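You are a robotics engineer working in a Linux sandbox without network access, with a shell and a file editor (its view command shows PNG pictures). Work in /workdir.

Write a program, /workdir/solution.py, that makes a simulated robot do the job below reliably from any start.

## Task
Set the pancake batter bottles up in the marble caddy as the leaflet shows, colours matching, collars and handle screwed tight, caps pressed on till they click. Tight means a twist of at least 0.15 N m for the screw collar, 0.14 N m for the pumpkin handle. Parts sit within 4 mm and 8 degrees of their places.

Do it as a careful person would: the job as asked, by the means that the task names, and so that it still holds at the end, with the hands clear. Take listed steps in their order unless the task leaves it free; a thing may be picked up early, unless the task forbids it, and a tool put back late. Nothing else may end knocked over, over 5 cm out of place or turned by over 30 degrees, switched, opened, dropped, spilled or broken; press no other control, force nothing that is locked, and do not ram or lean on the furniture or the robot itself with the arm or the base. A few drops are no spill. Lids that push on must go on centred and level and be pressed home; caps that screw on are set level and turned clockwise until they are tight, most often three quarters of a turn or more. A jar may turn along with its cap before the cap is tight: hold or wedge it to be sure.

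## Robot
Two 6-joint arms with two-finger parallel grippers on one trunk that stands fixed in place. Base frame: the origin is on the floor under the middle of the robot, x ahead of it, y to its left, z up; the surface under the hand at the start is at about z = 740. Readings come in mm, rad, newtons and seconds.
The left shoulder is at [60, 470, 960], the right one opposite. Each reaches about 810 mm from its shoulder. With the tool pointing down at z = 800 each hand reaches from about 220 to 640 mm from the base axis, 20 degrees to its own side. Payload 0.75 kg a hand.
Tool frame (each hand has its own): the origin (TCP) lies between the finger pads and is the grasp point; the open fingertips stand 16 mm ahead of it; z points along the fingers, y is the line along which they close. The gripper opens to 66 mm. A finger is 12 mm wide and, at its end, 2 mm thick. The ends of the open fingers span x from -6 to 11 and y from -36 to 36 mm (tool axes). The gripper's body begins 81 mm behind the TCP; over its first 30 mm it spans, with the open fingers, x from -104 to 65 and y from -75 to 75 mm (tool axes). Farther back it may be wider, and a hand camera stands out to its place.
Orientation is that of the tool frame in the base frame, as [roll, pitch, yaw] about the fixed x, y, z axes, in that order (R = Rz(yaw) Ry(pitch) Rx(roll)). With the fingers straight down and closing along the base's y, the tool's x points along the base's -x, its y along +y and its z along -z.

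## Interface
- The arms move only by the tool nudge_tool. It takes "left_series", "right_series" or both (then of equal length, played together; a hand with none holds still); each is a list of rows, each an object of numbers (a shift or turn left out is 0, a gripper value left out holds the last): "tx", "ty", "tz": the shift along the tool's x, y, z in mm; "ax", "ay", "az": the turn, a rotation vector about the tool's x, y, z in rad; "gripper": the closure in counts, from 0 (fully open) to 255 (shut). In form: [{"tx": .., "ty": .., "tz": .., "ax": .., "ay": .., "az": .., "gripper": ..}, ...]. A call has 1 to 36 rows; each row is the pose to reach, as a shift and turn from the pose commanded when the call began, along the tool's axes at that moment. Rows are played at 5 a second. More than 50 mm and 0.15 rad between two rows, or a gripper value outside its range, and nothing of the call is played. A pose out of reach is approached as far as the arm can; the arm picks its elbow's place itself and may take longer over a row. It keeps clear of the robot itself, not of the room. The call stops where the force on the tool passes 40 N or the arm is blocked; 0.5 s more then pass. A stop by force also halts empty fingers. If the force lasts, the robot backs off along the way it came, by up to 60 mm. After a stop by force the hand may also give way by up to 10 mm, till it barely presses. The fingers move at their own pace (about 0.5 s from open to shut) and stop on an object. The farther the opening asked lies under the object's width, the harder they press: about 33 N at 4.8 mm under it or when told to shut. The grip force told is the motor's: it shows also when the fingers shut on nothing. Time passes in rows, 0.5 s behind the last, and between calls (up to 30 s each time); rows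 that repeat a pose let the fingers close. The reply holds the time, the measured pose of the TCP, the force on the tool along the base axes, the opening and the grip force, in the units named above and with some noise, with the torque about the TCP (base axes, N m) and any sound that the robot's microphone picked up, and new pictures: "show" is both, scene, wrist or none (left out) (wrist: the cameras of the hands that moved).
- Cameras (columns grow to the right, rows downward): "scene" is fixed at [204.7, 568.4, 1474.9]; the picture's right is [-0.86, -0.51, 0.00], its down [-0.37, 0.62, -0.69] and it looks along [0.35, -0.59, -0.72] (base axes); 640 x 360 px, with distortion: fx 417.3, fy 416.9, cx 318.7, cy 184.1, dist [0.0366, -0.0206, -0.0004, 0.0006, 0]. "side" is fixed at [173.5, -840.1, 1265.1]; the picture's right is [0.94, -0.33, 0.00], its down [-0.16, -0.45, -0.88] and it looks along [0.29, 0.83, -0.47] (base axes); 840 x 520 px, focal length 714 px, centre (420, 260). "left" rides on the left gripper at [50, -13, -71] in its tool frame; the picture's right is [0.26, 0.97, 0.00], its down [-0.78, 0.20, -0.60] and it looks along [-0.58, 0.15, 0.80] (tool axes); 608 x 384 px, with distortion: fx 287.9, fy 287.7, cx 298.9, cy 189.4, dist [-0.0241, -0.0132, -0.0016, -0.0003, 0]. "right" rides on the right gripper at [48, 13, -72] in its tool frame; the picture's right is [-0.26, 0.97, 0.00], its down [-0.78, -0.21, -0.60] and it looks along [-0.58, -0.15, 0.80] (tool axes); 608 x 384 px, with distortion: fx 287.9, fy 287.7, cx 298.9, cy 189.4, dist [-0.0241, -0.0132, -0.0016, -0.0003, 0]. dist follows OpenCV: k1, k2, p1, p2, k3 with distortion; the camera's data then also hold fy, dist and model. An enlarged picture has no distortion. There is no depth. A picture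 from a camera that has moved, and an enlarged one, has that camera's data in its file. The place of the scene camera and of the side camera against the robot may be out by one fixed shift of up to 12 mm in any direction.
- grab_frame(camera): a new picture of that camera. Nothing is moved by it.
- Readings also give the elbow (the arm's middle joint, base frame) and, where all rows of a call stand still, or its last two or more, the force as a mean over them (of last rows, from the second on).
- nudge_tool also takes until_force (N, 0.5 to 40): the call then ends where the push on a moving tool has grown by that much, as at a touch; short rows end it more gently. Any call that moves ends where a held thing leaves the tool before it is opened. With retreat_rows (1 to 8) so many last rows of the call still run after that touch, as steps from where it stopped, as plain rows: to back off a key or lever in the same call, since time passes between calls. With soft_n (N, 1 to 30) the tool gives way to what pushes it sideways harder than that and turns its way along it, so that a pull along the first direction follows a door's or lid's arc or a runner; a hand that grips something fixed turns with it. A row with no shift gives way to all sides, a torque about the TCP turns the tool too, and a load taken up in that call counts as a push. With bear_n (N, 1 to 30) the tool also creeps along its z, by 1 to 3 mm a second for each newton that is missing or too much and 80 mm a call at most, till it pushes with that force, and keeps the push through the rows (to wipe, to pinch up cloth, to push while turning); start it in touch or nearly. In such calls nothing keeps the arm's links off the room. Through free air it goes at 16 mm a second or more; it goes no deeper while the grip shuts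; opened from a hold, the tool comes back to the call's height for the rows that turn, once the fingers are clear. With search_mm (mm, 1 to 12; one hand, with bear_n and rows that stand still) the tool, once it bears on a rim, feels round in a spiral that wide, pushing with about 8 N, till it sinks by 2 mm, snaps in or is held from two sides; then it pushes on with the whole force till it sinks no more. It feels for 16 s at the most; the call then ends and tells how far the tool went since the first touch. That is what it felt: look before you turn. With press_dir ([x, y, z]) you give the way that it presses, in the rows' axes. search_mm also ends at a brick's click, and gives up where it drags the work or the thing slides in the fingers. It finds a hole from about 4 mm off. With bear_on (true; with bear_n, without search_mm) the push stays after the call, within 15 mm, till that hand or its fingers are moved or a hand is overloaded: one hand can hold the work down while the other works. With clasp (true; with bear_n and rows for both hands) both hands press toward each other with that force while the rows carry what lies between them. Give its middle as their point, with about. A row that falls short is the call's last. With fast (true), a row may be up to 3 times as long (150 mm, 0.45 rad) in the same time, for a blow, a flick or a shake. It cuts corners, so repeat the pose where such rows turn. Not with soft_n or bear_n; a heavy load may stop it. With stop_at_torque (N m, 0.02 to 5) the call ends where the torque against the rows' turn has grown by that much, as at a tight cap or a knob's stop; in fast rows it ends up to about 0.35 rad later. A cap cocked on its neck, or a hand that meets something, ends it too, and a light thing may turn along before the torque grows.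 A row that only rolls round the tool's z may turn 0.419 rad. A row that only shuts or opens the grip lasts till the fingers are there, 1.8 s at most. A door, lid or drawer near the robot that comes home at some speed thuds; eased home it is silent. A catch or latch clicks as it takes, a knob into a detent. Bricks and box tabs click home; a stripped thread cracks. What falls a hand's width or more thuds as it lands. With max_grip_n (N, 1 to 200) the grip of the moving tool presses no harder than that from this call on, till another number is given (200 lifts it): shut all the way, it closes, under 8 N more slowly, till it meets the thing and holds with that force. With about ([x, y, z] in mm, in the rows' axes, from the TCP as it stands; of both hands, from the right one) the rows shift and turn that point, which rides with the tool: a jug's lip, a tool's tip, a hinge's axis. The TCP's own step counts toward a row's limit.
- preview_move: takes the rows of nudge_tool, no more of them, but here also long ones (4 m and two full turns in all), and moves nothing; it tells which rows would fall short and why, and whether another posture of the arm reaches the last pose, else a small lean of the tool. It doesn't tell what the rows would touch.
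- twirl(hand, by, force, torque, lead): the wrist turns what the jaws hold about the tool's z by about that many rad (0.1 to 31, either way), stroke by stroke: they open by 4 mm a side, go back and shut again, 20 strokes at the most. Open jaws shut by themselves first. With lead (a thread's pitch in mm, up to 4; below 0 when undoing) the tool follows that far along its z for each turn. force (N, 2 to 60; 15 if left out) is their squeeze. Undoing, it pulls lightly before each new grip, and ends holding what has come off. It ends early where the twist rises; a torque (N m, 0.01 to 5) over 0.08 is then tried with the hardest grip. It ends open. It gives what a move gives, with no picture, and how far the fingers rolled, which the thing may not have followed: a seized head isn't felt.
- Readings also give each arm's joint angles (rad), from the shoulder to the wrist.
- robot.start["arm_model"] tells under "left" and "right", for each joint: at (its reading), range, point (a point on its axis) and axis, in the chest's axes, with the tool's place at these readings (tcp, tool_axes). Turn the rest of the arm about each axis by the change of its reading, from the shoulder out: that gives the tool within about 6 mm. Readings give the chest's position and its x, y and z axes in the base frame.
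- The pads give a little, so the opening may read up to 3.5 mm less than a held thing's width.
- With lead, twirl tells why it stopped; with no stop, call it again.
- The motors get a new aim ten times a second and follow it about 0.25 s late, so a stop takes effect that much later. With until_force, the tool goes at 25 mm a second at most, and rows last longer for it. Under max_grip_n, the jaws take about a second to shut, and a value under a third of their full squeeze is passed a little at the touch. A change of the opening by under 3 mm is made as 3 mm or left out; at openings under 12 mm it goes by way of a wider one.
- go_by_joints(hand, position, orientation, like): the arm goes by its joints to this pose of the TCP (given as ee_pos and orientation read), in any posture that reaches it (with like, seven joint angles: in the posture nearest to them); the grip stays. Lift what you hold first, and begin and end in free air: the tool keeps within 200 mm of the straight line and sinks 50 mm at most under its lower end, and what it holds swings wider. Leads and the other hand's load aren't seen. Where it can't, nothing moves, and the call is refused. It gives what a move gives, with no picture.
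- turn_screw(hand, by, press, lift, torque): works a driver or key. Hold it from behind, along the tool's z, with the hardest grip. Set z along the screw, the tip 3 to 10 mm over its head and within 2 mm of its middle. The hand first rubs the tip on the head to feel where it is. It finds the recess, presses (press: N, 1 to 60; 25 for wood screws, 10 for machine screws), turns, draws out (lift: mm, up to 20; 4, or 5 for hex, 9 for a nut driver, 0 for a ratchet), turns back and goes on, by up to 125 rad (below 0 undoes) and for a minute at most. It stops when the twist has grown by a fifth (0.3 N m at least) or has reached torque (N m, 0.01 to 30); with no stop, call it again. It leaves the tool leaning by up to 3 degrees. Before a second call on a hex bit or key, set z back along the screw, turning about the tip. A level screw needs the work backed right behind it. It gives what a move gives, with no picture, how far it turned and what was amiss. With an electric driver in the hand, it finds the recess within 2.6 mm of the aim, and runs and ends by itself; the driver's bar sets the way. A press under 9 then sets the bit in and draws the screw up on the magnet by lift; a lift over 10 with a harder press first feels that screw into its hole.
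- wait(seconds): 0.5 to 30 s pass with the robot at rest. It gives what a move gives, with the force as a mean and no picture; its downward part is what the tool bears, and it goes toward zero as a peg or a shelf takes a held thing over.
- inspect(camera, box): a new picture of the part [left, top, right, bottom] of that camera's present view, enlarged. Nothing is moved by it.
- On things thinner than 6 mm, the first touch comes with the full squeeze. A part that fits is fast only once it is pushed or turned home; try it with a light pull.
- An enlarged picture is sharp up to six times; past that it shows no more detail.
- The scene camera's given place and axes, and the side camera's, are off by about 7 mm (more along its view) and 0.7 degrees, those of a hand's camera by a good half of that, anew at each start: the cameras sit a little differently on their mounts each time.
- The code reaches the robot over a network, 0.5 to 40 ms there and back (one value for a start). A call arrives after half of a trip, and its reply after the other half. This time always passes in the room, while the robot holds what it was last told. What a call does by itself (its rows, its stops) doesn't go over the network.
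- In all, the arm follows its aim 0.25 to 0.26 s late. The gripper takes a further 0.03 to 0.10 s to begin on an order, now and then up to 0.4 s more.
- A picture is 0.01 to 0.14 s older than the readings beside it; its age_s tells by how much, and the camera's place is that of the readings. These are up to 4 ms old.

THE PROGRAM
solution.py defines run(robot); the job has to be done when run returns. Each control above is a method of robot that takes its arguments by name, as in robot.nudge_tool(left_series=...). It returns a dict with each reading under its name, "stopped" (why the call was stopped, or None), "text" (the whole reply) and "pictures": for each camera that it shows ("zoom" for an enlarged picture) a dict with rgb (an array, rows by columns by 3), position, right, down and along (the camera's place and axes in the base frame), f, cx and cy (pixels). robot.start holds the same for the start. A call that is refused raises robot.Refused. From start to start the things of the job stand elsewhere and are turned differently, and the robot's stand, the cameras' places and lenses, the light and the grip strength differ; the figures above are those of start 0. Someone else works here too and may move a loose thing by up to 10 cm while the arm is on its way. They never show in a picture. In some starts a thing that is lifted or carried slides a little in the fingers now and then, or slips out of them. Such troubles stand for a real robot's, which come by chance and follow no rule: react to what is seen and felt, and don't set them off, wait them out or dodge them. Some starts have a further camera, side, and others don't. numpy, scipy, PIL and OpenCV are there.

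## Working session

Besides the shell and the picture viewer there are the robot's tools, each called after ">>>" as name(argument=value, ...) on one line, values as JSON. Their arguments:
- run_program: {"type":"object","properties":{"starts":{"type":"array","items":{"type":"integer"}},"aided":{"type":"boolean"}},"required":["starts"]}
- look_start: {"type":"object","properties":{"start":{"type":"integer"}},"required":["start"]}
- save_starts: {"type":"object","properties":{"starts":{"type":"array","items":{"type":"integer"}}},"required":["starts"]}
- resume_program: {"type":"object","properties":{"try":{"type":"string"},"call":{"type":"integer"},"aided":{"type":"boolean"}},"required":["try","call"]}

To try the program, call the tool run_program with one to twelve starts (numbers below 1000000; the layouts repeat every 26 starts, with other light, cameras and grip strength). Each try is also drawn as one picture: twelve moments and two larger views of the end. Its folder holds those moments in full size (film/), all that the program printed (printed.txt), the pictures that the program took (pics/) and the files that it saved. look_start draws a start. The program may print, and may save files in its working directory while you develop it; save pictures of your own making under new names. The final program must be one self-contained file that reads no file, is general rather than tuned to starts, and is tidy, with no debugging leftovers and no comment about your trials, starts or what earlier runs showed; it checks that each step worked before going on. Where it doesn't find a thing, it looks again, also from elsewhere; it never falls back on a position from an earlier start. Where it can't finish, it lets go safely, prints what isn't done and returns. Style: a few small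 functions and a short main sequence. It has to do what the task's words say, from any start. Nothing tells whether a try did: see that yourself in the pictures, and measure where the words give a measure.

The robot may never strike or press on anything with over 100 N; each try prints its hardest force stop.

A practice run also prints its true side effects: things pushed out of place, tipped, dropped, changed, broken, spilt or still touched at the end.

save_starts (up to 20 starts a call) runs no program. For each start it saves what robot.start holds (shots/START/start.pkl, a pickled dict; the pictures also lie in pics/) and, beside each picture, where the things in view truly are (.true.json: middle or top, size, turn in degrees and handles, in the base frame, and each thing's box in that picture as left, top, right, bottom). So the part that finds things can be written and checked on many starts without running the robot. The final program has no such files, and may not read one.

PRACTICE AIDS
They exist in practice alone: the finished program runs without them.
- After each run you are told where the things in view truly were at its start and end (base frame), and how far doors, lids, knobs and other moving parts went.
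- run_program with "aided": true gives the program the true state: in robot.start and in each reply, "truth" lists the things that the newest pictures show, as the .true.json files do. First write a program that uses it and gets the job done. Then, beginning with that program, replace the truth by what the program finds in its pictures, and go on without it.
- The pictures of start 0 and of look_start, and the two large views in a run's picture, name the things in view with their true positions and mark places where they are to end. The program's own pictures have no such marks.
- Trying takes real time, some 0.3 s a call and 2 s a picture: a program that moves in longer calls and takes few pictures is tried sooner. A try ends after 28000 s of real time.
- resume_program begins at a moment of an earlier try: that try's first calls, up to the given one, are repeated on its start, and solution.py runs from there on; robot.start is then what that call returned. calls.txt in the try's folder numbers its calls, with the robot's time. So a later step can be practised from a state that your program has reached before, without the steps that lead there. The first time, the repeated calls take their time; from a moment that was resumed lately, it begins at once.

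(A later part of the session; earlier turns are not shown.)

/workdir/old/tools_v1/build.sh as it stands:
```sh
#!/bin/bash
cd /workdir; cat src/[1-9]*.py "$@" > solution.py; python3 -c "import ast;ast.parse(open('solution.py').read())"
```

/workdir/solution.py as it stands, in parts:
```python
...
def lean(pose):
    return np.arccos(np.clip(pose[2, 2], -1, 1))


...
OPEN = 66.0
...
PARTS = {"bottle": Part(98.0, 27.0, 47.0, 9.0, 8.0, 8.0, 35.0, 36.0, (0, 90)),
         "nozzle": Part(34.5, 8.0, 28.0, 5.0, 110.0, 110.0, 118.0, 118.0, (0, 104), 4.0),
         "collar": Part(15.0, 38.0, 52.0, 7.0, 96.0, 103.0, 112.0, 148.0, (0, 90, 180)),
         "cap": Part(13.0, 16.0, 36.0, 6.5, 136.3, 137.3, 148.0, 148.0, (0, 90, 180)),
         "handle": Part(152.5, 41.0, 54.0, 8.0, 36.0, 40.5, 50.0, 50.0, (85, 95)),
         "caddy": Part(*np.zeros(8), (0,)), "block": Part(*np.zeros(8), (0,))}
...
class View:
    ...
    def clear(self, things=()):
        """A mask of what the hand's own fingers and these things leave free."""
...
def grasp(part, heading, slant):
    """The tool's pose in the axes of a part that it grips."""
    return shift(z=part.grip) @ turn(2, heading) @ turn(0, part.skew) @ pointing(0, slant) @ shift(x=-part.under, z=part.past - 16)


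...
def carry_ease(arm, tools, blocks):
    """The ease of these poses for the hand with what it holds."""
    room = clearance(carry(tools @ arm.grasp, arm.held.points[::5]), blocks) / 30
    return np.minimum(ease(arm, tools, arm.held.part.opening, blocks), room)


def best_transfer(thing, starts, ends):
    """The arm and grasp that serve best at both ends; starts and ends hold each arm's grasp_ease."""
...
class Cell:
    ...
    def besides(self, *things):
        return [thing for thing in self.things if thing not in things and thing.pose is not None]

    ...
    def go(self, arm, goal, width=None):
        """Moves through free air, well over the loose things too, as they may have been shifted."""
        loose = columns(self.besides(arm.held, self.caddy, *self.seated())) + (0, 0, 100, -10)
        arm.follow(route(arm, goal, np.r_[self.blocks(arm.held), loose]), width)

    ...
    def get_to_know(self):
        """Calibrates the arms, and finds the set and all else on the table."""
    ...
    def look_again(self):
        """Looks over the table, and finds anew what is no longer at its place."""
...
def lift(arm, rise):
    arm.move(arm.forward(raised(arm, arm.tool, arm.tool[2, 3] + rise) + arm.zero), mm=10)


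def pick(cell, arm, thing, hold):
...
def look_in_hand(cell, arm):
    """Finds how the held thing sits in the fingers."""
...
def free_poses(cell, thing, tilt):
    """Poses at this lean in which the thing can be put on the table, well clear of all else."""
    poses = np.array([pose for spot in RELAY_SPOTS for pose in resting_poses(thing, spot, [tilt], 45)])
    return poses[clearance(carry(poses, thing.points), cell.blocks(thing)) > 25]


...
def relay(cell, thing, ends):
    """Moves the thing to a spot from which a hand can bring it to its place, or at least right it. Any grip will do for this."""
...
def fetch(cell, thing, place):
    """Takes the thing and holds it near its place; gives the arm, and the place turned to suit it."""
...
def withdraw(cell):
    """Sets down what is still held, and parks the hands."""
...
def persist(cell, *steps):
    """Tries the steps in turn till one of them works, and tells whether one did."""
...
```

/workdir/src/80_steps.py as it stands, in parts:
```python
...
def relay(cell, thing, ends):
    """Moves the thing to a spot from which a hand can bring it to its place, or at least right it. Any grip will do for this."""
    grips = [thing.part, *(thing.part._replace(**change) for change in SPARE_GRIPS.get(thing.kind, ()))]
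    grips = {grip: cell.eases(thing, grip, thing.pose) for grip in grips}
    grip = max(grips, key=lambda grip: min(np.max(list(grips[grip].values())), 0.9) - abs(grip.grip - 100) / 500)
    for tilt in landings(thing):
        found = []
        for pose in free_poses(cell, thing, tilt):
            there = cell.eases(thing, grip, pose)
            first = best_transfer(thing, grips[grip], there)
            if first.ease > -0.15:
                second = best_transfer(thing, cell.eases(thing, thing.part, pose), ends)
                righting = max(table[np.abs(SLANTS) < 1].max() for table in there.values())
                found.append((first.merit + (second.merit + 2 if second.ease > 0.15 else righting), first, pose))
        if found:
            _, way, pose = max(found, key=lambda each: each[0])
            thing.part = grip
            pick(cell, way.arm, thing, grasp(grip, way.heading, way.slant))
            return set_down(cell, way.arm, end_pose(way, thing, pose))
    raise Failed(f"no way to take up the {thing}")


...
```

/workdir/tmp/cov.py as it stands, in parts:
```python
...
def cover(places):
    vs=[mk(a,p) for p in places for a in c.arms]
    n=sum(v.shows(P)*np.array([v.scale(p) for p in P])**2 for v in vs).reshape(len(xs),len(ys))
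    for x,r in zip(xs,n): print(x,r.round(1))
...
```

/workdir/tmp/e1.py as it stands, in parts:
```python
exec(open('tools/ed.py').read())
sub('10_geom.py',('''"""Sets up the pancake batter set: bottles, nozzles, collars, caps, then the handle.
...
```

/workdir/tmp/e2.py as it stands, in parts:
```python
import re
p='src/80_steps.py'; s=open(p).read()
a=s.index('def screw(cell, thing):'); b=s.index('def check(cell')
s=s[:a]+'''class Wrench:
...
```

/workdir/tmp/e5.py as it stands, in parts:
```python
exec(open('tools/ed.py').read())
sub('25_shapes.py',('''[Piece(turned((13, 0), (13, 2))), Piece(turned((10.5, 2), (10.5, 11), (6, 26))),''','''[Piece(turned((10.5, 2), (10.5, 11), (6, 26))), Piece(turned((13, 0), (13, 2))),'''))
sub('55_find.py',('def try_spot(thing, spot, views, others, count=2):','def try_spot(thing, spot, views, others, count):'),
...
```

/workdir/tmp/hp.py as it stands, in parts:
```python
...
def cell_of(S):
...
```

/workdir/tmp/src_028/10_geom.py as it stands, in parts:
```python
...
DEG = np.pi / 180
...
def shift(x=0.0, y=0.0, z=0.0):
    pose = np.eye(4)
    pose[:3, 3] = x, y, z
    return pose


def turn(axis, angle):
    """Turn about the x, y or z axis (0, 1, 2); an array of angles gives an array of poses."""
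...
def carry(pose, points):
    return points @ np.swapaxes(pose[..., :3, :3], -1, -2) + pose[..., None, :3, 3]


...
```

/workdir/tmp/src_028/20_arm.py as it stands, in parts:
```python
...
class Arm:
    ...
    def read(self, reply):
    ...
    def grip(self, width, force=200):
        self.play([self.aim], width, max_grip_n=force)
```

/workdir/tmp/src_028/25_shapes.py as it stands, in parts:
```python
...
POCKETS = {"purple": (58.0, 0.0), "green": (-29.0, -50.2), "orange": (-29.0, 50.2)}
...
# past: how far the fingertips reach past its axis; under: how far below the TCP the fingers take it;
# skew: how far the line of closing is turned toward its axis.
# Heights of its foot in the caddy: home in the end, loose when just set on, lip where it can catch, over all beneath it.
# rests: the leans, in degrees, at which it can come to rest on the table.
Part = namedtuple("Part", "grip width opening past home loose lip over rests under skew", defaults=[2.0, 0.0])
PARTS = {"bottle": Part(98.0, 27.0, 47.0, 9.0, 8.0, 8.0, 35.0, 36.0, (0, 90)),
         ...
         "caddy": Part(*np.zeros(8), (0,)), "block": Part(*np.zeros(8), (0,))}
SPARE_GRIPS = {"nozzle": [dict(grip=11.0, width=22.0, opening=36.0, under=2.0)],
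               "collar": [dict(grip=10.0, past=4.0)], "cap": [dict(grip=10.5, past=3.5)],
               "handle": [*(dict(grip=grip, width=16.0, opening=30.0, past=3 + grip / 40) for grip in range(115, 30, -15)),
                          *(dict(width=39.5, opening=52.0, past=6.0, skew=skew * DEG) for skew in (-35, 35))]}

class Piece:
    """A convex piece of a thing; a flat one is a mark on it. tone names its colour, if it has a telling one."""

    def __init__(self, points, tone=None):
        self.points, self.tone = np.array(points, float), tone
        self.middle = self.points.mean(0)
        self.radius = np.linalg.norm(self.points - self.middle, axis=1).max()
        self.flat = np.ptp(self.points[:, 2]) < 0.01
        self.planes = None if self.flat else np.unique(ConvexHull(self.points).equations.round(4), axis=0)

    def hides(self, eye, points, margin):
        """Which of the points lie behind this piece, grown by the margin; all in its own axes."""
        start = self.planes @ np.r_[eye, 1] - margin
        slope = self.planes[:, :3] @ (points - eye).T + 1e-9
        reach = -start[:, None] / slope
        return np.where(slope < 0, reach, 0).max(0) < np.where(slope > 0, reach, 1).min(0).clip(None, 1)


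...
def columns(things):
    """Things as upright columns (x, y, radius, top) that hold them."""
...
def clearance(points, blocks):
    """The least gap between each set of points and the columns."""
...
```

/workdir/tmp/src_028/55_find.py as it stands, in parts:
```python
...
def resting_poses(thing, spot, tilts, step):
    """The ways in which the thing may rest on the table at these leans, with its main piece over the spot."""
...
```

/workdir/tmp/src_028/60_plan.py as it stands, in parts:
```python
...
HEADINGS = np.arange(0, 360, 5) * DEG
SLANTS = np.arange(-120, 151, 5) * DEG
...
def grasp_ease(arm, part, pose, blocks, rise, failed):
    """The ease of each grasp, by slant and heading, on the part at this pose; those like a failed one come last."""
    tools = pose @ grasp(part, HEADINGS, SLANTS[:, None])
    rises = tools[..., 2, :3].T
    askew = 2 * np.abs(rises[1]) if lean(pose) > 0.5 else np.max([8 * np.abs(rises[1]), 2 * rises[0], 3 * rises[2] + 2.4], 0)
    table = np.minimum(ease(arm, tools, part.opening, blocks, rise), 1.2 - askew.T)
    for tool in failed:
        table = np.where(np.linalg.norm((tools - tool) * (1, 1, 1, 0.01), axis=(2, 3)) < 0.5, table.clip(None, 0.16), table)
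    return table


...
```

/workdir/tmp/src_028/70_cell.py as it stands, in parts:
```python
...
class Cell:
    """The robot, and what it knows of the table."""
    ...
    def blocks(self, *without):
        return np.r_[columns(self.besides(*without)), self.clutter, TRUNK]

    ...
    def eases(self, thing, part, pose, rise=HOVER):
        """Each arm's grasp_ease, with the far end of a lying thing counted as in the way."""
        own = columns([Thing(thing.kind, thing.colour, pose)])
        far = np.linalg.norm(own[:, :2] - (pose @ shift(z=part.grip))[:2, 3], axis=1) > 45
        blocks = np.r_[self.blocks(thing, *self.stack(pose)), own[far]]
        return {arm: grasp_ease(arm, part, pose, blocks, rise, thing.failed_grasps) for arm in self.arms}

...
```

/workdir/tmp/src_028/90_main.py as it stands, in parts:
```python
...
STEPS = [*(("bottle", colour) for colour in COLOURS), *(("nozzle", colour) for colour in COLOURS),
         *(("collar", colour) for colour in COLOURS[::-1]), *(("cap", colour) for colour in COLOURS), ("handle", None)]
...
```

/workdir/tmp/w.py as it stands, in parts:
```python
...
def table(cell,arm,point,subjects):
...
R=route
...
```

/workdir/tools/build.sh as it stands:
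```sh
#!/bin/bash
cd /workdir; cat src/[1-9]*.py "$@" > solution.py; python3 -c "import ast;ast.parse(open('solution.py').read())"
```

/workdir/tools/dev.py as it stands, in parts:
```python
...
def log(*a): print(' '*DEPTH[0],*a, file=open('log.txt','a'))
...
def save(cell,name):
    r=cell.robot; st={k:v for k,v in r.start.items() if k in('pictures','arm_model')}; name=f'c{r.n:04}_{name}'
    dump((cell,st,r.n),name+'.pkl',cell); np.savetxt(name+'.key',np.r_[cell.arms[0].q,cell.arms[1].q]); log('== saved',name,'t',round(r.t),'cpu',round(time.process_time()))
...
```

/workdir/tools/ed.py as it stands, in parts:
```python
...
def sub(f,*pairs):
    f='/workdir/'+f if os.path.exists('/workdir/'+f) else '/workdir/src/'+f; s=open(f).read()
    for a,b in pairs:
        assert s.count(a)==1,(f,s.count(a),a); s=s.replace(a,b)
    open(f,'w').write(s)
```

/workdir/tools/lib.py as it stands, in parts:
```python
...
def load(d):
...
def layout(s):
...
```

```bash
cd /workdir; cat > tmp/cover.py <<'EOF'
import sys
src=open('/workdir/tmp/hp.py').read().split("if __name__")[0]; exec(src)
rng=np.random.default_rng(0)
EXTRA={'bottle':[dict(grip=g,width=44.0,opening=56.0,past=4.0) for g in (12,35,60)]}
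def case(kind,tilt):
    S=rng.integers(26); arms,things,blocks=layout(S); r=R(); r.start=pickle.load(open(f'/workdir/shots/{S}/start.pkl','rb')); c=Cell(r); c.clutter=blocks
    for t in c.things:
        o=[o for o in things if (o.kind,o.colour)==(t.kind,t.colour)][0]; things.remove(o); t.pose=o.pose
    idx=rng.choice([i for i,s in enumerate(STEPS) if s[0]==kind])
    for kd,col in STEPS[:idx]:
        t=[t for t in c.things if t.kind==kd and t.colour in(col,None) and t.seat is None][0]; t.seat=shift(*POCKETS[col],t.part.home); t.pose=c.caddy.pose@t.seat
    col=STEPS[idx][1]; t=[t for t in c.things if t.kind==kind and t.colour in(col,None) and t.seat is None][0]
    while 1:
        u=max(rng.uniform(-0.5,0.7),0); spot=t.pose[:2,3]*(1-u)+u*c.caddy.pose[:2,3]+rng.normal(size=2)*35; P=list(resting_poses(t,spot,[tilt],5)); P=P[rng.integers(len(P))]
        if clearance(carry(P,t.points),c.blocks(t))>0: break
    t.pose=P; return c,t,S
if __name__=='__main__':
  for kind,tilt in eval(sys.argv[1]):
    res=[]
    for k in range(int(sys.argv[2])):
        c,t,S=case(kind,tilt); E=lambda ch:max(np.max(list(c.eases(t,t.part._replace(**x),t.pose).values())) for x in ch)
        a=E([{},*SPARE_GRIPS.get(kind,[])]); b=max(a,E(EXTRA[kind])) if kind in EXTRA else a
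        res.append((a,b))
        if a<-0.15: print('  ',kind,S,t.pose[:2,3].round(),f'h{np.degrees(np.arctan2(t.pose[1,2],t.pose[0,2])):.0f} {a:.2f} {b:.2f}')
    print(kind,tilt,'infeasible',(np.array(res)<-0.15).mean(0),flush=True)
EOF
(timeout 550 python3 tmp/cover.py "[('bottle',90),('bottle',0),('handle',85)]" 50 > tmp/c1.txt &  timeout 550 python3 tmp/cover.py "[('nozzle',104),('collar',90),('collar',180),('cap',90),('cap',180)]" 50 > tmp/c2.txt; wait); cat tmp/c1.txt; grep -v "^  " tmp/c2.txt
```

```text
   bottle 14 [406.  35.] h10 -0.79 1.07
   bottle 0 [690. 200.] h0 -9.00 0.15
   bottle 18 [848. 201.] h110 -9.00 -9.00
   bottle 24 [352. 132.] h-40 -0.64 1.11
   bottle 10 [377.  -4.] h-50 -0.68 1.08
   bottle 0 [602. 161.] h-50 -0.38 1.06
   bottle 7 [478. 298.] h-135 -0.17 1.12
   bottle 1 [378.  24.] h60 -0.79 1.07
   bottle 18 [818. 253.] h-40 -9.00 -9.00
   bottle 11 [645.  95.] h-60 -9.00 0.25
bottle 90 infeasible [0.2  0.04]
   bottle 18 [865. 245.] h0 -9.00 -9.00
bottle 0 infeasible [0.02 0.02]
   handle 11 [708.  39.] h80 -0.31 -0.31
   handle 14 [899. 298.] h-135 -9.00 -9.00
   handle 22 [973. 478.] h-170 -9.00 -9.00
   handle 14 [792. 326.] h-90 -9.00 -9.00
   handle 24 [952. 104.] h115 -9.00 -9.00
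   handle 24 [979. 391.] h-150 -9.00 -9.00
   handle 14 [976. 272.] h-145 -9.00 -9.00
   handle 8 [929. 315.] h160 -0.36 -0.36
   handle 14 [938.  74.] h150 -9.00 -9.00
handle 85 infeasible [0.18 0.18]
nozzle 104 infeasible [0.12 0.12]
collar 90 infeasible [0.06 0.06]
collar 180 infeasible [0. 0.]
cap 90 infeasible [0.12 0.12]
cap 180 infeasible [0. 0.]
```

```bash
cd /workdir; grep "^  " tmp/c2.txt
```

```text
   nozzle 20 [ 506. -287.] h-110 -0.24 -0.24
   nozzle 8 [ 653. -106.] h-90 -1.15 -1.15
   nozzle 14 [ 620. -154.] h-150 -0.43 -0.43
   nozzle 1 [549. -48.] h-55 -0.16 -0.16
   nozzle 5 [515. -86.] h-155 -0.23 -0.23
   nozzle 1 [554. -37.] h-30 -0.64 -0.64
   collar 17 [ 641. -192.] h-105 -0.23 -0.23
   collar 13 [ 763. -250.] h150 -0.98 -0.98
   collar 3 [647. -31.] h15 -9.00 -9.00
   cap 6 [ 646. -232.] h-65 -0.52 -0.52
   cap 23 [ 761. -327.] h85 -3.05 -3.05
   cap 5 [576. -11.] h-50 -2.01 -2.01
   cap 4 [ 503. -113.] h-170 -0.66 -0.66
   cap 7 [463. -56.] h115 -0.44 -0.44
   cap 21 [ 655. -201.] h110 -1.04 -1.04
```

```bash
cd /workdir; cat > tmp/e3.py <<'EOF'
exec(open('tools/ed.py').read())
sub('25_shapes.py',
('''# skew: how far the line of closing is turned toward its axis.
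''','''# skew: how far the line of closing is turned toward its axis; flats: whether it is gripped by flat sides.
'''),
('''rests under skew", defaults=[2.0, 0.0])''','''rests under skew flats", defaults=[2.0, 0.0, False])'''),
('''SPARE_GRIPS = {"nozzle": [dict(grip=11.0, width=22.0, opening=36.0, under=2.0)],
''','''SPARE_GRIPS = {"bottle": [dict(grip=grip, width=44.0, opening=56.0, past=4.0, flats=True) for grip in (62, 42, 20)],
               "nozzle": [dict(grip=11.0, width=22.0, opening=36.0, under=2.0)],
'''))
sub('60_plan.py',
('''    for tool in failed:
''','''    table[:, part.flats & (np.abs(np.sin(2 * HEADINGS)) > 0.01)] = -9
    for tool in failed:
'''))
EOF
python3 tmp/e3.py; head -5 tools/lib.py | cut -c1-200; python3 - <<'EOF'
s=open('/workdir/tmp/cover.py').read()
a=s.index("EXTRA="); b=s.index("def case")
s=s[:a]+"""EXTRA={'cap':[dict(grip=10.5,width=21.0,opening=33.0,past=3.5,under=2.0,skew=90*DEG)],'collar':[dict(grip=10.0,width=20.0,opening=34.0,past=4.0,skew=90*DEG)],
 'nozzle':[dict(grip=19.0,width=38.0,opening=50.0,past=3.0,under=2.0,skew=k*76*DEG) for k in(1,-1)]}
"""+s[b:]
open('/workdir/tmp/cover.py','w').write(s)
EOF
(timeout 550 python3 tmp/cover.py "[('bottle',90),('nozzle',104)]" 100 > tmp/c1.txt &  timeout 550 python3 tmp/cover.py "[('collar',90),('cap',90)]" 100 > tmp/c2.txt; wait); cat tmp/c1.txt tmp/c2.txt | cut -c1-60 | paste - - 
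```

```text
import pickle,sys,glob,time,os
exec(''.join(open(f).read() for f in sorted(glob.glob('/workdir/src/[1-9]*.py'))))
np.set_printoptions(precision=2, suppress=True, linewidth=170)
class R: pass
def load(d):
   bottle 18 [848. 201.] h110 -9.00 -9.00	   bottle 18 [818. 253.] h-40 -9.00 -9.00
   bottle 11 [645.  95.] h-60 -0.98 -0.98	   bottle 16 [749. 350.] h25 -9.00 -9.00
   bottle 5 [792. 376.] h-100 -9.00 -9.00	   bottle 17 [589. 113.] h-40 -0.55 -0.55
bottle 90 infeasible [0.06 0.06]	   nozzle 14 [ 665. -259.] h-75 -0.17 0.18
   nozzle 5 [364. -72.] h-55 -0.29 0.04	   nozzle 17 [ 527. -126.] h-10 -0.58 0.76
   nozzle 21 [ 404. -121.] h-70 -0.75 0.82	   nozzle 19 [ 567. -129.] h-170 -0.30 0.78
   nozzle 7 [595. -54.] h-75 -0.99 -0.55	   nozzle 22 [585. -40.] h120 -1.57 -1.04
   nozzle 8 [ 636. -124.] h-35 -1.23 0.37	   nozzle 13 [ 630. -105.] h125 -1.12 0.33
   nozzle 4 [ 580. -127.] h-175 -0.36 0.71	   nozzle 13 [ 658. -119.] h100 -2.00 0.28
   nozzle 13 [614. -73.] h165 -0.21 0.46	nozzle 104 infeasible [0.12 0.02]
collar 90 infeasible [0. 0.]	   cap 21 [ 652. -136.] h-25 -1.42 0.01
   cap 21 [626. -68.] h175 -0.71 -0.71	   cap 0 [ 648. -115.] h-5 -0.42 -0.42
   cap 16 [619. -48.] h-5 -1.56 -1.56	   cap 6 [ 646. -232.] h-65 -0.52 -0.52
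   cap 23 [ 761. -327.] h85 -3.05 0.05	   cap 5 [576. -11.] h-50 -2.01 -2.01
   cap 4 [ 503. -113.] h-170 -0.66 -0.24	   cap 7 [463. -56.] h115 -0.44 0.32
   cap 21 [ 655. -201.] h110 -1.04 0.27	   cap 9 [496. -22.] h-25 -0.52 0.57
   cap 3 [588. -64.] h130 -1.04 -0.59	   cap 3 [525. -10.] h15 -0.80 -0.80
cap 90 infeasible [0.13 0.08]	
```

```bash
cd /workdir; for f in $(grep -l "left the tool" runs/0[12]*/log.txt); do echo $f; grep -B3 "! .*left the tool" $f | cut -c1-135 | grep -v "^--"; done | tail -50; python3 - <<'EOF'
import re
L=[l.split() for l in open('/workdir/runs/029_start118/calls.txt')]
print(len(L))
EOF
```

```text
runs/019_start2/log.txt
   fit green collar 0.30 pivot [ 2.97 -1.22 -0.89] turn [ 0. -0.  0.]  v0709_collar
   settle 1 [ 0.07 -0.49  1.32] [ 0.1 -0.3  0.1]
   settle 2 [ 0.03 -0.35  1.46] [-0.2 -0.   0.1]
      ! 715 nudge_tool stopped in row 12 (right hand): the held thing left the tool; the commanded pose is now the measured one []
   fit green collar 0.28 pivot [ 4.3  -1.56  0.06] turn [ 0. -0.  0.]  v0734_collar
   settle 3 [0.28 0.45 2.78] [ 0.1 -0.2  0.1]
   settle 1 [-0.18 -0.21 -0.39] [-0.1 -0.   0.1]
      ! 741 nudge_tool stopped in row 13 (right hand): the held thing left the tool; the commanded pose is now the measured one []
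   fit green collar 0.32 pivot [ 3.51 -2.13 -0.78] turn [ 0. -0. -0.]  v0760_collar
   settle 0 [ 1.27 -0.47  3.48] [-0.1  0.  -0.2]
   settle 1 [ 0.2  -0.24 -1.02] [0.1 0.1 0. ]
      ! 764 nudge_tool stopped in row 16 (right hand): the held thing left the tool; the commanded pose is now the measured one []
runs/019_start3/log.txt
   fit green collar 0.27 pivot [-3.11  1.07 -0.62] turn [ 0. -0. -0.]  v0560_collar
   settle 0 [0.54 0.17 0.29] [ 0.  -0.1  0.1]
   settle 2 [-0.66  0.19 -1.35] [-0.   0.2 -0.1]
      ! 565 nudge_tool stopped in row 17 (left hand): the held thing left the tool; the commanded pose is now the measured one []
   fit green collar 0.31 pivot [-3.76  1.46 -0.5 ] turn [ 0.  0. -0.]  v0584_collar
   settle 0 [-0.66 -1.23  0.76] [-0.2  0.1 -0.1]
   settle 3 [ 0.07 -0.36  0.15] [ 0.  -0.1 -0.1]
      ! 590 nudge_tool stopped in row 16 (left hand): the held thing left the tool; the commanded pose is now the measured one []
runs/020_start11/log.txt
   fit orange collar 0.36 pivot [ 1.62 -1.24 -0.36] turn [ 4.53 -0.5  -0.06] l [0. 0. 0.] 0.00 n10 r [-0.6 -0.7  0.6] 0.69 n107 v0309_c
     -> off [ 2.62  0.07 64.04] tilt [ 4.84 -0.48 -0.09]
   settle 1 [0.14 0.37 3.07] [ 0.3 -0.4  0.2]
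      ! 313 nudge_tool stopped in row 5 (left hand): the held thing left the tool; the commanded pose is now the measured one ['heard: 
runs/022_start29/log.txt
   settle 1 [ 0.44 -0.67  1.19] [-0.2 -0.3 -0.1]
     grip [343.4  51.  763.6] F [-1.   1.9  0.7] T [0.   0.02 0.03] 0.03 w 14.8 33.2
  way [left ease 1.07 slant 15 h 230>325]
     ! 810 nudge_tool stopped in row 11 (left hand): the held thing left the tool; the commanded pose is now the measured one ['heard: 
runs/024_start1/log.txt
  settle 2 [ 0.15 -0.73  0.53] [ 0.1  0.1 -0.3]
    grip [512.6 252.9 845.5] F [-0.8  0.3  0.7] T [-0.03 -0.05  0.  ] -0.01 w 26.5 6.9
    grip [513.6 252.9 845.7] F [ 2.7  0.1 -0.6] T [-0.03  0.01  0.04] 0.05 w 26.0 23.0
     ! 231 nudge_tool stopped in row 4 (left hand): the held thing left the tool; the commanded pose is now the measured one []
runs/025_start19/log.txt
 spill failed a cannot be empty unless no samples are taken
 withdraw #91 t211
  set_down #92 t212 right [290. -50. 740.]
      ! 93 nudge_tool stopped in row 5 (right hand): the held thing left the tool; the commanded pose is now the measured one []
runs/026_start56/log.txt
   settle 7 [-0.   -0.56  0.8 ] [ 0.  -0.  -0.1]
     grip [338.3 154.1 766.4] F [-0.4  1.4  0.1] T [-0.01 -0.05  0.  ] 0.05 w 41.2 4.3
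     grip [338.4 154.  766.5] F [-1.   0.8 -0.1] T [-0.02 -0.02  0.01] 0.03 w 40.1 18.7
      ! 959 nudge_tool stopped in row 4 (left hand): the held thing left the tool; the commanded pose is now the measured one []
1010
```

```bash
cd /workdir; cat > tmp/e4.py <<'EOF'
exec(open('tools/ed.py').read())
s=open('src/25_shapes.py').read()
a=s.index('SPARE_GRIPS = '); b=s.index('class Piece')
s=s[:a]+'''
# Other ways to grip a part, for moving it to where it is better gripped. Those of low worth are a last resort.
SPARE_GRIPS = {
    "bottle": [dict(grip=grip, width=44.0, opening=54.0, past=4.0, flats=True, worth=0.3) for grip in (62, 42, 20)],
    "nozzle": [dict(grip=11.0, width=22.0, opening=36.0, under=2.0),
               *(dict(grip=19.0, width=39.0, opening=50.0, past=3.0, under=2.0, skew=skew * DEG, worth=0.1) for skew in (-76, 76))],
    "collar": [dict(grip=10.0, past=4.0), dict(grip=10.0, width=20.0, opening=34.0, past=4.0, skew=90 * DEG, worth=0.1)],
    "cap": [dict(grip=10.5, past=3.5), dict(grip=10.5, width=21.0, opening=33.0, past=3.5, skew=90 * DEG, worth=0.1)],
    "handle": [*(dict(grip=grip, width=16.0, opening=30.0, past=3 + grip / 40) for grip in range(115, 30, -15)),
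               *(dict(width=39.5, opening=52.0, past=6.0, skew=skew * DEG) for skew in (-35, 35))]}


'''+s[b:]
open('src/25_shapes.py','w').write(s)
sub('25_shapes.py',('''Part = namedtuple("Part", "grip width opening past home loose lip over rests under skew flats", defaults=[2.0, 0.0, False])''',
'''Part = namedtuple("Part", "grip width opening past home loose lip over rests under skew flats worth",
                  defaults=[2.0, 0.0, False, 0.9])'''))
sub('80_steps.py',('''min(np.max(list(grips[grip].values())), 0.9)''','''min(np.max(list(grips[grip].values())), grip.worth)'''))
EOF
python3 tmp/e4.py; cat > tmp/t121.py <<'EOF'
import sys; sys.argv=['',0]
exec(open('/workdir/tmp/cover.py').read().split("if __name__=='__main__':\n  for kind")[0])
c=cell_of(17); arms,things,blocks=layout(17)
for t in c.things:
    o=[o for o in things if (o.kind,o.colour)==(t.kind,t.colour)][0]; things.remove(o); t.pose=o.pose; t.seat=None
t=c.things[1]; h=-71*DEG
t.pose=shift(656,28,762)@turn(2,h)@turn(1,90*DEG)@shift(z=-55)
print('gap',clearance(carry(t.pose,t.points),columns([c.caddy])))
for ch in [{},*SPARE_GRIPS['bottle'],dict(grip=10,width=44.,opening=54.,past=4.,flats=True),dict(grip=10,width=44.,opening=54.,past=-5.,flats=True),dict(grip=30,width=44.,opening=54.,past=-8.,flats=True)]:
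    g=t.part._replace(**ch); E=c.eases(t,g,t.pose)
    print(g.grip,g.past,[(a.name,round(E[a].max(),2),round(SLANTS[np.unravel_index(E[a].argmax(),E[a].shape)[0]]/DEG)) for a in c.arms])
EOF
python3 tmp/t121.py
```

```text
gap 2.6706503859987976
98.0 9.0 [('left', np.float64(-9.0), -120), ('right', np.float64(-9.0), -120)]
62 4.0 [('left', np.float64(-9.0), -120), ('right', np.float64(-9.0), -120)]
42 4.0 [('left', np.float64(-9.0), -120), ('right', np.float64(-9.0), -120)]
20 4.0 [('left', np.float64(-9.0), -120), ('right', np.float64(-9.0), -120)]
10 4.0 [('left', np.float64(-9.0), -120), ('right', np.float64(-9.0), -120)]
10 -5.0 [('left', np.float64(-0.02), 150), ('right', np.float64(-9.0), -120)]
30 -8.0 [('left', np.float64(-9.0), -120), ('right', np.float64(-9.0), -120)]
```

```bash
cd /workdir; cat > tools/drop2.py <<'EOF'


# dev test: drop parts on purpose, then move them by a grip of last resort, then fetch them
def spill(cell,thing,rng):
    starts=cell.eases(thing,thing.part,thing.pose); way=best_transfer(thing,starts,starts); arm=way.arm
    pick(cell,arm,thing,grasp(thing.part,way.heading,way.slant))
    poses=np.array([shift(z=8)@p for p in free_poses(cell,thing,70)]); poses=(poses[:,None]@turn(2,HEADINGS[::3])).reshape(-1,4,4)
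    e=carry_ease(arm,poses@np.linalg.inv(arm.grasp),cell.blocks(thing)); ok=np.flatnonzero(e>min(0.5,e.max()-0.01))
    cell.go(arm,poses[rng.choice(ok)]@np.linalg.inv(arm.grasp)); arm.grip(OPEN); lift(arm,30)
def run(robot):
    cell=Cell(robot); rng=np.random.default_rng(int(abs(robot.start['left_ee_pos'][0])*10))
    try:
        cell.get_to_know()
        for kind in open('/workdir/tmp/drop').read().split():
            thing=[t for t in cell.things if t.kind==kind][rng.integers(3)]; log('#### drop',thing); forced=[1]
            try: spill(cell,thing,rng)
            except (Failed,ValueError) as e: log('spill failed',e)
            def again(cell):
                withdraw(cell); cell.look_again(); save(cell,'found')
                t=max([t for t in cell.besides() if t.kind==kind],key=lambda t:lean(t.pose)+0.1*(t is thing)); part=t.part=PARTS[kind]
                log('#### state',t,t.pose[:3,3].round(),round(lean(t.pose)/DEG)); place=cell.caddy.pose@shift(*POCKETS[t.colour or 'green'],t.part.loose+20)
                if forced and 45<lean(t.pose)/DEG<135:
                    forced.clear(); old=SPARE_GRIPS[kind]; PARTS[kind]=t.part=part._replace(worth=-1)
                    SPARE_GRIPS[kind]=[dict(g,worth=0.9) for g in old if 'worth' in g]
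                    try: relay(cell,t,cell.eases(t,part,place,10))
                    finally: SPARE_GRIPS[kind]=old; PARTS[kind]=t.part=part
                    log('#### moved',t,t.pose[:3,3].round(),round(lean(t.pose)/DEG))
                arm,place=fetch(cell,t,place); look_in_hand(cell,arm); log('#### fetched',t,'lean',round(lean(t.pose)/DEG)); withdraw(cell)
            persist(cell,*[again]*3)
        withdraw(cell)
    except Exception: log(traceback.format_exc()); print(traceback.format_exc()[-200:])
EOF
echo "bottle nozzle cap collar" > tmp/drop; tools/build.sh tools/dev.py tools/drop2.py; python3 -c "import ast;ast.parse(open('solution.py').read())"
```

```text
(no output)
```

>>> run_program(starts=[4,9,20,23], aided=true)

```text
start 4: the program ran to its end; ended at 1030 s after 438 calls; force stops 0; side effects: none; picture: runs/030_start4/film.png
truly, at the start (base frame, mm): batter bottle middle [760.0, 318.0, 795.0], turned 119.0 degrees; piping nozzle middle [467.0, -241.0, 759.0], turned 90.0 degrees; batter bottle middle [554.0, 164.0, 795.0], turned 49.0 degrees; piping nozzle middle [490.0, -150.0, 759.0], turned -167.0 degrees; batter bottle middle [337.0, 64.0, 795.0], turned -43.0 degrees; piping nozzle middle [701.0, -345.0, 759.0], turned 154.0 degrees; screw collar middle [546.0, -307.0, 750.0], turned 160.0 degrees; nozzle cap middle [566.0, -167.0, 751.0], turned 52.0 degrees; screw collar middle [326.0, -230.0, 750.0], turned -25.0 degrees; nozzle cap middle [433.0, -163.0, 751.0], turned -136.0 degrees; screw collar middle [322.0, -10.0, 750.0], turned -156.0 degrees; nozzle cap middle [584.0, -250.0, 751.0], turned 4.0 degrees; pumpkin handle middle [338.0, 226.0, 755.0], turned 4.0 degrees; marble caddy middle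 [540.0, -10.0, 765.0], turned -90.0 degrees
truly, at the end (base frame, mm): batter bottle middle [295.0, -100.0, 795.0], turned -9.0 degrees; piping nozzle middle [467.0, -241.0, 759.0], turned 90.0 degrees; batter bottle middle [554.0, 164.0, 795.0], turned 49.0 degrees; piping nozzle middle [490.0, -150.0, 759.0], turned -167.0 degrees; batter bottle middle [339.0, 69.0, 795.0], turned -41.0 degrees; piping nozzle middle [396.0, -96.0, 759.0], turned 26.0 degrees; screw collar middle [546.0, -307.0, 750.0], turned 160.0 degrees; nozzle cap middle [566.0, -167.0, 751.0], turned 52.0 degrees; screw collar middle [329.0, -228.0, 750.0], turned -26.0 degrees; nozzle cap middle [345.0, -149.0, 751.0], turned 24.0 degrees; screw collar middle [295.0, 3.0, 750.0], turned -86.0 degrees; nozzle cap middle [584.0, -250.0, 751.0], turned 4.0 degrees; pumpkin handle middle [338.0, 226.0, 755.0], turned 4.0 degrees; sugar pumpkin middle [430.0, 440.0, 769.0], turned -90.0 degrees; fence biscuit middle [430.0, 522.0, 771.0], turned -90.0 degrees; bat biscuit middle [485.0, 530.0, 781.0], turned -90.0 degrees
Trouble: the orange bottle is not where it was.
Trouble: the right arm was stopped: stopped in row 1 (right hand): the held thing left the tool; the commanded pose is now the measured one.

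start 9: the program ran to its end; ended at 1126 s after 457 calls; force stops 0; side effects: none; picture: runs/030_start9/film.png
truly, at the start (base frame, mm): batter bottle middle [375.0, 276.0, 795.0], turned 98.0 degrees; piping nozzle middle [615.0, -185.0, 759.0], turned -25.0 degrees; batter bottle middle [480.0, 358.0, 795.0], turned 24.0 degrees; piping nozzle middle [433.0, -89.0, 759.0], turned -31.0 degrees; batter bottle middle [389.0, 136.0, 795.0], turned -176.0 degrees; piping nozzle middle [484.0, -93.0, 759.0], turned -6.0 degrees; screw collar middle [291.0, -29.0, 750.0], turned -64.0 degrees; nozzle cap middle [386.0, -171.0, 751.0], turned 36.0 degrees; screw collar middle [318.0, 134.0, 750.0], turned 102.0 degrees; nozzle cap middle [542.0, -222.0, 751.0], turned -140.0 degrees; screw collar middle [565.0, -107.0, 750.0], turned -136.0 degrees; nozzle cap middle [362.0, -129.0, 751.0], turned -160.0 degrees; pumpkin handle middle [575.0, 327.0, 755.0], turned 169.0 degrees; marble caddy middle [540.0, 90.0, 765.0], turned -90.0 degrees; sugar pumpkin middle [430.0, 540.0, 769.0], turned -90.0 degrees
truly, at the end (base frame, mm): batter bottle middle [293.0, 47.0, 795.0], turned 160.0 degrees; piping nozzle middle [293.0, -100.0, 759.0], turned -122.0 degrees; batter bottle middle [480.0, 358.0, 795.0], turned 24.0 degrees; piping nozzle middle [433.0, -89.0, 759.0], turned -31.0 degrees; batter bottle middle [387.0, 137.0, 795.0], turned -176.0 degrees; piping nozzle middle [484.0, -93.0, 759.0], turned -6.0 degrees; screw collar middle [339.0, 56.0, 758.0], turned 176.0 degrees; nozzle cap middle [386.0, -171.0, 751.0], turned 36.0 degrees; screw collar middle [318.0, 134.0, 750.0], turned 102.0 degrees; nozzle cap middle [392.0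, -53.0, 751.0], turned 124.0 degrees; screw collar middle [565.0, -107.0, 750.0], turned -136.0 degrees; nozzle cap middle [362.0, -129.0, 751.0], turned -160.0 degrees; pumpkin handle middle [575.0, 327.0, 755.0], turned 169.0 degrees; sugar pumpkin middle [430.0, 540.0, 769.0], turned -90.0 degrees; fence biscuit middle [430.0, 622.0, 771.0], turned -90.0 degrees; bat biscuit middle [485.0, 630.0, 781.0], turned -90.0 degrees
Trouble: the right arm was stopped: stopped in row 3 (right hand): the held thing left the tool; the commanded pose is now the measured one.
Trouble: the left hand has met something.
Trouble: the left hand has met something.
Trouble: the left hand has met something.

start 20: the program ran to its end; ended at 1056 s after 430 calls; force stops 0; side effects: none; picture: runs/030_start20/film.png
truly, at the start (base frame, mm): batter bottle middle [432.0, 194.0, 795.0], turned -77.0 degrees; piping nozzle middle [382.0, 58.0, 759.0], turned -3.0 degrees; batter bottle middle [464.0, 297.0, 795.0], turned -120.0 degrees; piping nozzle middle [414.0, -338.0, 759.0], turned 33.0 degrees; batter bottle middle [530.0, 149.0, 795.0], turned 53.0 degrees; piping nozzle middle [472.0, -385.0, 759.0], turned -144.0 degrees; screw collar middle [329.0, -117.0, 750.0], turned 18.0 degrees; nozzle cap middle [527.0, -304.0, 751.0], turned 1.0 degrees; screw collar middle [631.0, -314.0, 750.0], turned 176.0 degrees; nozzle cap middle [488.0, -220.0, 751.0], turned -40.0 degrees; screw collar middle [593.0, -233.0, 750.0], turned 38.0 degrees; nozzle cap middle [331.0, -248.0, 751.0], turned -74.0 degrees; pumpkin handle middle [685.0, 225.0, 755.0], turned 129.0 degrees; marble caddy middle [540.0, -10.0, 765.0], turned -90.0 degrees
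truly, at the end (base frame, mm): batter bottle middle [432.0, 194.0, 795.0], turned -77.0 degrees; piping nozzle middle [382.0, 58.0, 759.0], turned -3.0 degrees; batter bottle middle [294.0, -46.0, 795.0], turned 137.0 degrees; piping nozzle middle [393.0, -146.0, 759.0], turned -176.0 degrees; batter bottle middle [530.0, 149.0, 795.0], turned 53.0 degrees; piping nozzle middle [472.0, -385.0, 759.0], turned -144.0 degrees; screw collar middle [341.0, 155.0, 750.0], turned 74.0 degrees; nozzle cap middle [527.0, -304.0, 751.0], turned 1.0 degrees; screw collar middle [631.0, -314.0, 750.0], turned 176.0 degrees; nozzle cap middle [394.0, -43.0, 751.0], turned -126.0 degrees; screw collar middle [593.0, -233.0, 750.0], turned 38.0 degrees; nozzle cap middle [331.0, -248.0, 751.0], turned -74.0 degrees; pumpkin handle middle [685.0, 225.0, 755.0], turned 129.0 degrees; sugar pumpkin middle [430.0, 440.0, 769.0], turned -90.0 degrees; fence biscuit middle [430.0, 522.0, 771.0], turned -90.0 degrees; bat biscuit middle [485.0, 530.0, 781.0], turned -90.0 degrees
Trouble: the orange collar is not where it was.

start 23: the program ran to its end; ended at 1007 s after 398 calls; force stops 0; side effects: none; picture: runs/030_start23/film.png
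truly, at the start (base frame, mm): batter bottle middle [397.0, 197.0, 795.0], turned -123.0 degrees; piping nozzle middle [598.0, -274.0, 759.0], turned -32.0 degrees; batter bottle middle [499.0, 312.0, 795.0], turned -1.0 degrees; piping nozzle middle [427.0, -327.0, 759.0], turned -53.0 degrees; batter bottle middle [472.0, 175.0, 795.0], turned -8.0 degrees; piping nozzle middle [417.0, -243.0, 759.0], turned 51.0 degrees; screw collar middle [539.0, -189.0, 750.0], turned -13.0 degrees; nozzle cap middle [689.0, -368.0, 751.0], turned -176.0 degrees; screw collar middle [525.0, -353.0, 750.0], turned -17.0 degrees; nozzle cap middle [748.0, -327.0, 751.0], turned 68.0 degrees; screw collar middle [653.0, -183.0, 750.0], turned -159.0 degrees; nozzle cap middle [369.0, -220.0, 751.0], turned -177.0 degrees; pumpkin handle middle [592.0, 155.0, 755.0], turned -163.0 degrees; marble caddy middle [540.0, -10.0, 765.0], turned -90.0 degrees; sugar pumpkin middle [430.0, 440.0, 769.0], turned -90.0 degrees; handle rest middle [650.0, 290.0, 760.0], turned -90.0 degrees
truly, at the end (base frame, mm): batter bottle middle [293.0, 146.0, 795.0], turned 170.0 degrees; piping nozzle middle [598.0, -274.0, 759.0], turned -32.0 degrees; batter bottle middle [499.0, 312.0, 795.0], turned -1.0 degrees; piping nozzle middle [294.0, -151.0, 759.0], turned 108.0 degrees; batter bottle middle [472.0, 175.0, 795.0], turned -8.0 degrees; piping nozzle middle [417.0, -243.0, 759.0], turned 51.0 degrees; screw collar middle [539.0, -189.0, 750.0], turned -13.0 degrees; nozzle cap middle [344.0, 43.0, 751.0], turned -89.0 degrees; screw collar middle [346.0, -52.0, 750.0], turned 179.0 degrees; nozzle cap middle [748.0, -327.0, 751.0], turned 68.0 degrees; screw collar middle [653.0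, -183.0, 750.0], turned -159.0 degrees; nozzle cap middle [369.0, -220.0, 751.0], turned -177.0 degrees; pumpkin handle middle [592.0, 155.0, 755.0], turned -163.0 degrees; sugar pumpkin middle [430.0, 440.0, 769.0], turned -90.0 degrees; fence biscuit middle [430.0, 522.0, 771.0], turned -90.0 degrees; bat biscuit middle [485.0, 530.0, 781.0], turned -90.0 degrees
Trouble: the fingers missed the nozzle.
```

```bash
cd /workdir; for s in 4 9 20 23; do echo == $s; grep -E "####|FAILED|^ *way|relay|grip \[.* [12][0-9]\.[0-9]$|grip \[.* 3[0-9]\.[0-9]$" runs/030_start$s/log.txt | sed -E 's/ +/ /g; s/grip \[.*w /w /; s/#[0-9]+ t[0-9]+ //; s/way \[//; s/ease //' | cut -c1-70 | tr '\n' '|' | sed 's/| *####/\n####/g'; echo; done
```

```text
== 4
 #### drop orange bottle| w 25.8 27.4
#### state orange bottle [ 265. -183. 762.] 90| relay orange bottle| FAILED Failed('the orange bottle is not where it was')
#### state orange bottle [ 200. -165. 761.] 90| w 26.0 27.0| left 0.70 slant 50 h 355>265]
#### fetched orange bottle lean 2
#### drop nozzle
#### state nozzle [368. -50. 753.] 104| relay nozzle| FAILED Failed('the right arm was stopped: stopped in row 1 (right han
#### state nozzle [370. -50. 752.] 104| relay nozzle| w 19.6 28.5| right 0.45 slant 65 h 0>15]| w 6.7 21.3| w 6.7 21.3| right 1.10 slant 20 h 340>45]
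#### fetched nozzle lean 0
#### drop green cap| w 14.8 29.0
#### state green cap [ 388. -138. 748.] 90| relay green cap| w 20.4 27.8| right 0.38 slant -120 h 160>150]
#### moved green cap [ 391. -162. 748.] 90| relay green cap| w 14.6 29.4| right 0.35 slant 50 h 10>135]| w 14.6 29.1| right 1.06 slant 20 h 20>45]
#### fetched green cap lean 0
#### drop purple collar| w 37.0 27.5
#### state purple collar [284. 1. 759.] 90| relay purple collar| w 18.2 25.9| right 0.07 slant -65 h 210>200]
#### moved purple collar [392. -35. 759.] 90| w 37.2 27.6| right 0.73 slant 50 h 5>70]
#### fetched purple collar lean 1|
== 9
 #### drop orange bottle| w 25.8 29.8
#### state orange bottle [408. -36. 761.] 90| relay orange bottle| w 43.3 29.8| left 0.30 slant 60 h 0>0]
#### moved orange bottle [340. 47. 740.] 0| w 25.8 29.9| left 1.12 slant 20 h 255>345]
#### fetched orange bottle lean 0
#### drop nozzle| w 6.5 30.3| w 6.5 31.2
#### state nozzle [ 330. -147. 753.] 104| relay nozzle| w 34.6 29.4| FAILED Failed('the right arm was stopped: stopped in row 3 (right han
#### state nozzle [ 320. -165. 753.] 104| relay nozzle| w 23.2 30.0| right 1.00 slant -100 h 180>180]| relay nozzle| w 19.8 30.5| right 0.69 slant 65 h 0>0]| w 6.5 22.3| w 6.5 22.1| right 1.06 slant 35 h 350>50]
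#### fetched nozzle lean 2
#### drop green cap| w 14.4 31.2
#### state green cap [390. 10. 748.] 90| relay green cap| w 20.5 30.0| right 0.60 slant -120 h 150>150]
#### moved green cap [ 290. -161. 748.] 90| relay green cap| w 14.4 31.0| left -0.01 slant 60 h 0>240]| w 14.4 27.8| left 1.06 slant 25 h 55>315]
#### fetched green cap lean 1
#### drop orange collar| w 36.9 29.8
#### state orange collar [338. 66. 759.] 90| relay orange collar| FAILED Failed('the left hand has met something')
#### state orange collar [338. 68. 758.] 90| relay orange collar| FAILED Failed('the left hand has met something')
#### state orange collar [338. 68. 758.] 90| relay orange collar| FAILED Failed('the left hand has met something')|
== 20
 #### drop green bottle| w 25.9 31.5
#### state green bottle [ 403. -103. 762.] 90| relay green bottle| w 43.4 31.5| left -0.03 slant 65 h 0>180]
#### moved green bottle [292. -52. 740.] 0| w 26.1 31.1| right 1.09 slant 20 h 135>45]
#### fetched green bottle lean 1
#### drop nozzle| w 6.5 32.7| w 6.5 32.4
#### state nozzle [ 374. -112. 753.] 104| relay nozzle| w 39.3 32.5| right 0.88 slant 140 h 295>310]
#### moved nozzle [ 380. -100. 753.] 104| relay nozzle| w 23.2 30.9| right 0.01 slant 75 h 345>0]| w 6.8 14.7| w 6.8 14.6| right 1.10 slant 20 h 325>45]
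#### fetched nozzle lean 0
#### drop green cap| w 14.9 32.6
#### state green cap [388. -86. 748.] 90| relay green cap| w 20.6 31.5| right 1.00 slant -120 h 145>155]
#### moved green cap [391. -61. 748.] 90| relay green cap| w 14.5 33.1| left 0.36 slant 55 h 350>235]| w 14.9 33.1| right 1.06 slant 25 h 200>45]
#### fetched green cap lean 0
#### drop orange collar| w 36.4 31.1
#### state orange collar [361. -90. 759.] 90| relay orange collar| w 16.8 33.1| right 1.06 slant -120 h 145>140]
#### moved orange collar [389. -88. 759.] 90| FAILED Failed('the orange collar is not where it was')
#### state orange collar [362. -87. 759.] 90| w 37.1 31.3| right 0.30 slant 60 h 345>10]
#### fetched orange collar lean 1|
== 23
 #### drop orange bottle| w 26.0 27.5
#### state orange bottle [298. 106. 762.] 90| relay orange bottle| w 43.4 28.5| left 0.77 slant 45 h 0>0]
#### moved orange bottle [341. 148. 740.] 0| w 26.4 27.5| left 1.08 slant 20 h 225>315]
#### fetched orange bottle lean 1
#### drop nozzle| w 6.5 28.9| w 6.5 29.4
#### state nozzle [ 253. -106. 753.] 104| relay nozzle| w 22.9 29.1| FAILED Failed('the fingers missed the nozzle')
#### state nozzle [ 255. -104. 754.] 104| relay nozzle| w 19.8 28.4| right 0.37 slant 70 h 5>0]| w 6.8 21.8| w 6.8 21.6| right 1.09 slant 20 h 180>45]
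#### fetched nozzle lean 2
#### drop orange cap| w 14.9 28.7
#### state orange cap [378. -47. 761.] 180| relay orange cap| w 14.9 29.4| right 0.05 slant 140 h 95>0]| relay orange cap| w 14.6 29.0| left 0.40 slant 55 h 95>260]| w 14.6 25.7| left 1.06 slant 20 h 130>315]
#### fetched orange cap lean 0
#### drop green collar| w 36.3 27.7
#### state green collar [266. -43. 759.] 90| relay green collar| w 17.4 29.1| right 1.09 slant -120 h 135>150]
#### moved green collar [ 400. -159. 759.] 90| w 36.3 28.1| right 0.73 slant 50 h 345>15]
#### fetched green collar lean 1|
```

```bash
cd /workdir; grep -n -A9 "state orange collar" runs/030_start9/log.txt | head -24 | cut -c1-170; n=$(grep -B3 "met something" runs/030_start9/log.txt | grep -o "v[0-9]*_collar" | head -1); echo $n; k=$((10#${n:1:4})); awk -v a=$((k+1)) -v b=$((k+7)) '/^[0-9]+ [a-z_]+ \{/{p=($1>=a&&$1<=b); if(p) printf "\n%s ",$1} p&&/^left_(ee_pos|orientation|force|grip_width)/{printf "%s ",$0}' runs/030_start9/texts.txt; echo; grep -n -A12 "drop orange bottle" runs/030_start4/log.txt | tail -3 | cut -c1-100; grep -n -E "found orange bottle|fit orange bottle" runs/030_start4/log.txt | head -8 | cut -c1-170
```

```text
277: #### state orange collar [338.  66. 759.] 90
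278- relay #393 t940 orange collar
279-  pick #393 t940 left orange collar [-12.   3.  10.]
280-   fit orange collar 0.73 pivot [-0.18  0.7  -0.58] turn [ 0.    0.   -0.56]  v0396_collar
281-   settle 1 [ 0.71 -0.26  2.97] [-0.1  0.1  0.2]
282-   FAILED Failed('the left hand has met something')
283- withdraw #400 t962
284- look_again #403 t972
285-  fit caddy 0.93 pivot [-0.2  -0.11  0.2 ] turn [-0.   -0.    0.07] 
286-  fit purple bottle 0.80 pivot [ 0.12 -0.08  0.11] turn [-0.   -0.    0.18] 
--
301: #### state orange collar [338.  68. 758.] 90
302- relay #418 t1010 orange collar
303-  pick #418 t1010 left orange collar [-12.   3.  10.]
304-   fit orange collar 0.74 pivot [ 0.16 -0.96  0.36] turn [ 0.    0.   -0.05]  v0422_collar
305-   settle 2 [ 0.15 -0.23  1.34] [-0.  -0.2 -0.1]
306-   FAILED Failed('the left hand has met something')
307- withdraw #428 t1039
308-     ! reach 429 n: row 1 (row 1: the arm can't take that pose from this posture; short by 0.0 mm and 
309- look_again #431 t1049
310-  fit caddy 0.94 pivot [-0.05 -0.02  0.01] turn [-0.   -0.    0.05] 
--
326: #### state orange collar [338.  68. 758.] 90
327- relay #446 t1088 orange collar
v0396_collar

397 left_ee_pos: [342.4, 50.9, 783.4] left_orientation: [3.129, 0.396, -0.068] left_force: [0.6, -0.3, 0.3] left_grip_width: 33.4 
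398 left_ee_pos: [341.1, 51.9, 783.8] left_orientation: [3.129, 0.403, -0.073] left_force: [2.1, -1.9, -1.2] left_grip_width: 33.4 
399 left_ee_pos: [341.5, 52.2, 778.1] left_orientation: [3.128, 0.393, -0.08] left_force: [-3.3, 2.5, 14.1] left_grip_width: 33.4 
400 left_ee_pos: [344.0, 49.0, 778.4] left_orientation: [3.12, 0.386, -0.084] left_force: [-3.7, 2.4, 20.2] left_grip_width: 33.4 
401 left_ee_pos: [344.2, 49.0, 778.8] left_orientation: [3.121, 0.384, -0.082] left_force: [0.6, -2.2, 1.8] left_grip_width: 65.7 
402 left_ee_pos: [337.3, 399.4, 987.0] left_orientation: [3.122, 0.19, 2.763] left_force: [1.9, -0.4, 1.0] left_grip_width: 65.7 
403 left_ee_pos: [337.2, 399.4, 986.9] left_orientation: [3.122, 0.19, 2.763] left_force: [1.9, -0.9, 1.2] left_grip_width: 65.7 
27-  fit purple bottle 0.85 pivot [-0.46 -0.37  0.12] turn [-0.   -0.   -0.38] 
28-  fit green bottle 0.87 pivot [-0.34  0.04  0.17] turn [-0.   -0.    0.04] 
29-  fit orange bottle 0.00 pivot [-3.21  2.25 -0.42] turn [-0.   -0.   -0.34] 
19:  fit orange bottle 0.69 pivot [ 0.74  0.33 -0.92] turn [-0.    0.    0.38]  v0019_bottle
29:  fit orange bottle 0.00 pivot [-3.21  2.25 -0.42] turn [-0.   -0.   -0.34] 
41:  found orange bottle [ 265. -183.  762.] l90 0.82
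46:   fit orange bottle 0.00 pivot [ 2.31  0.23 -0.36] turn [-0.  -0.  -0.1]  v0059_bottle
53:  fit orange bottle -0.02 pivot [ 1.41 -0.83  0.29] turn [-0.    0.    1.09] 
65:  found orange bottle [ 200. -165.  761.] l90 0.79
69:  fit orange bottle 0.67 pivot [-0.32  0.14 -0.21] turn [ 0.  -0.  -0.1]  v0081_bottle
75: fit orange bottle 0.64 pivot [ 1.05 -1.29 -0.87] turn [ 0.57  0.73 -0.  ]  v0095_bottle
```

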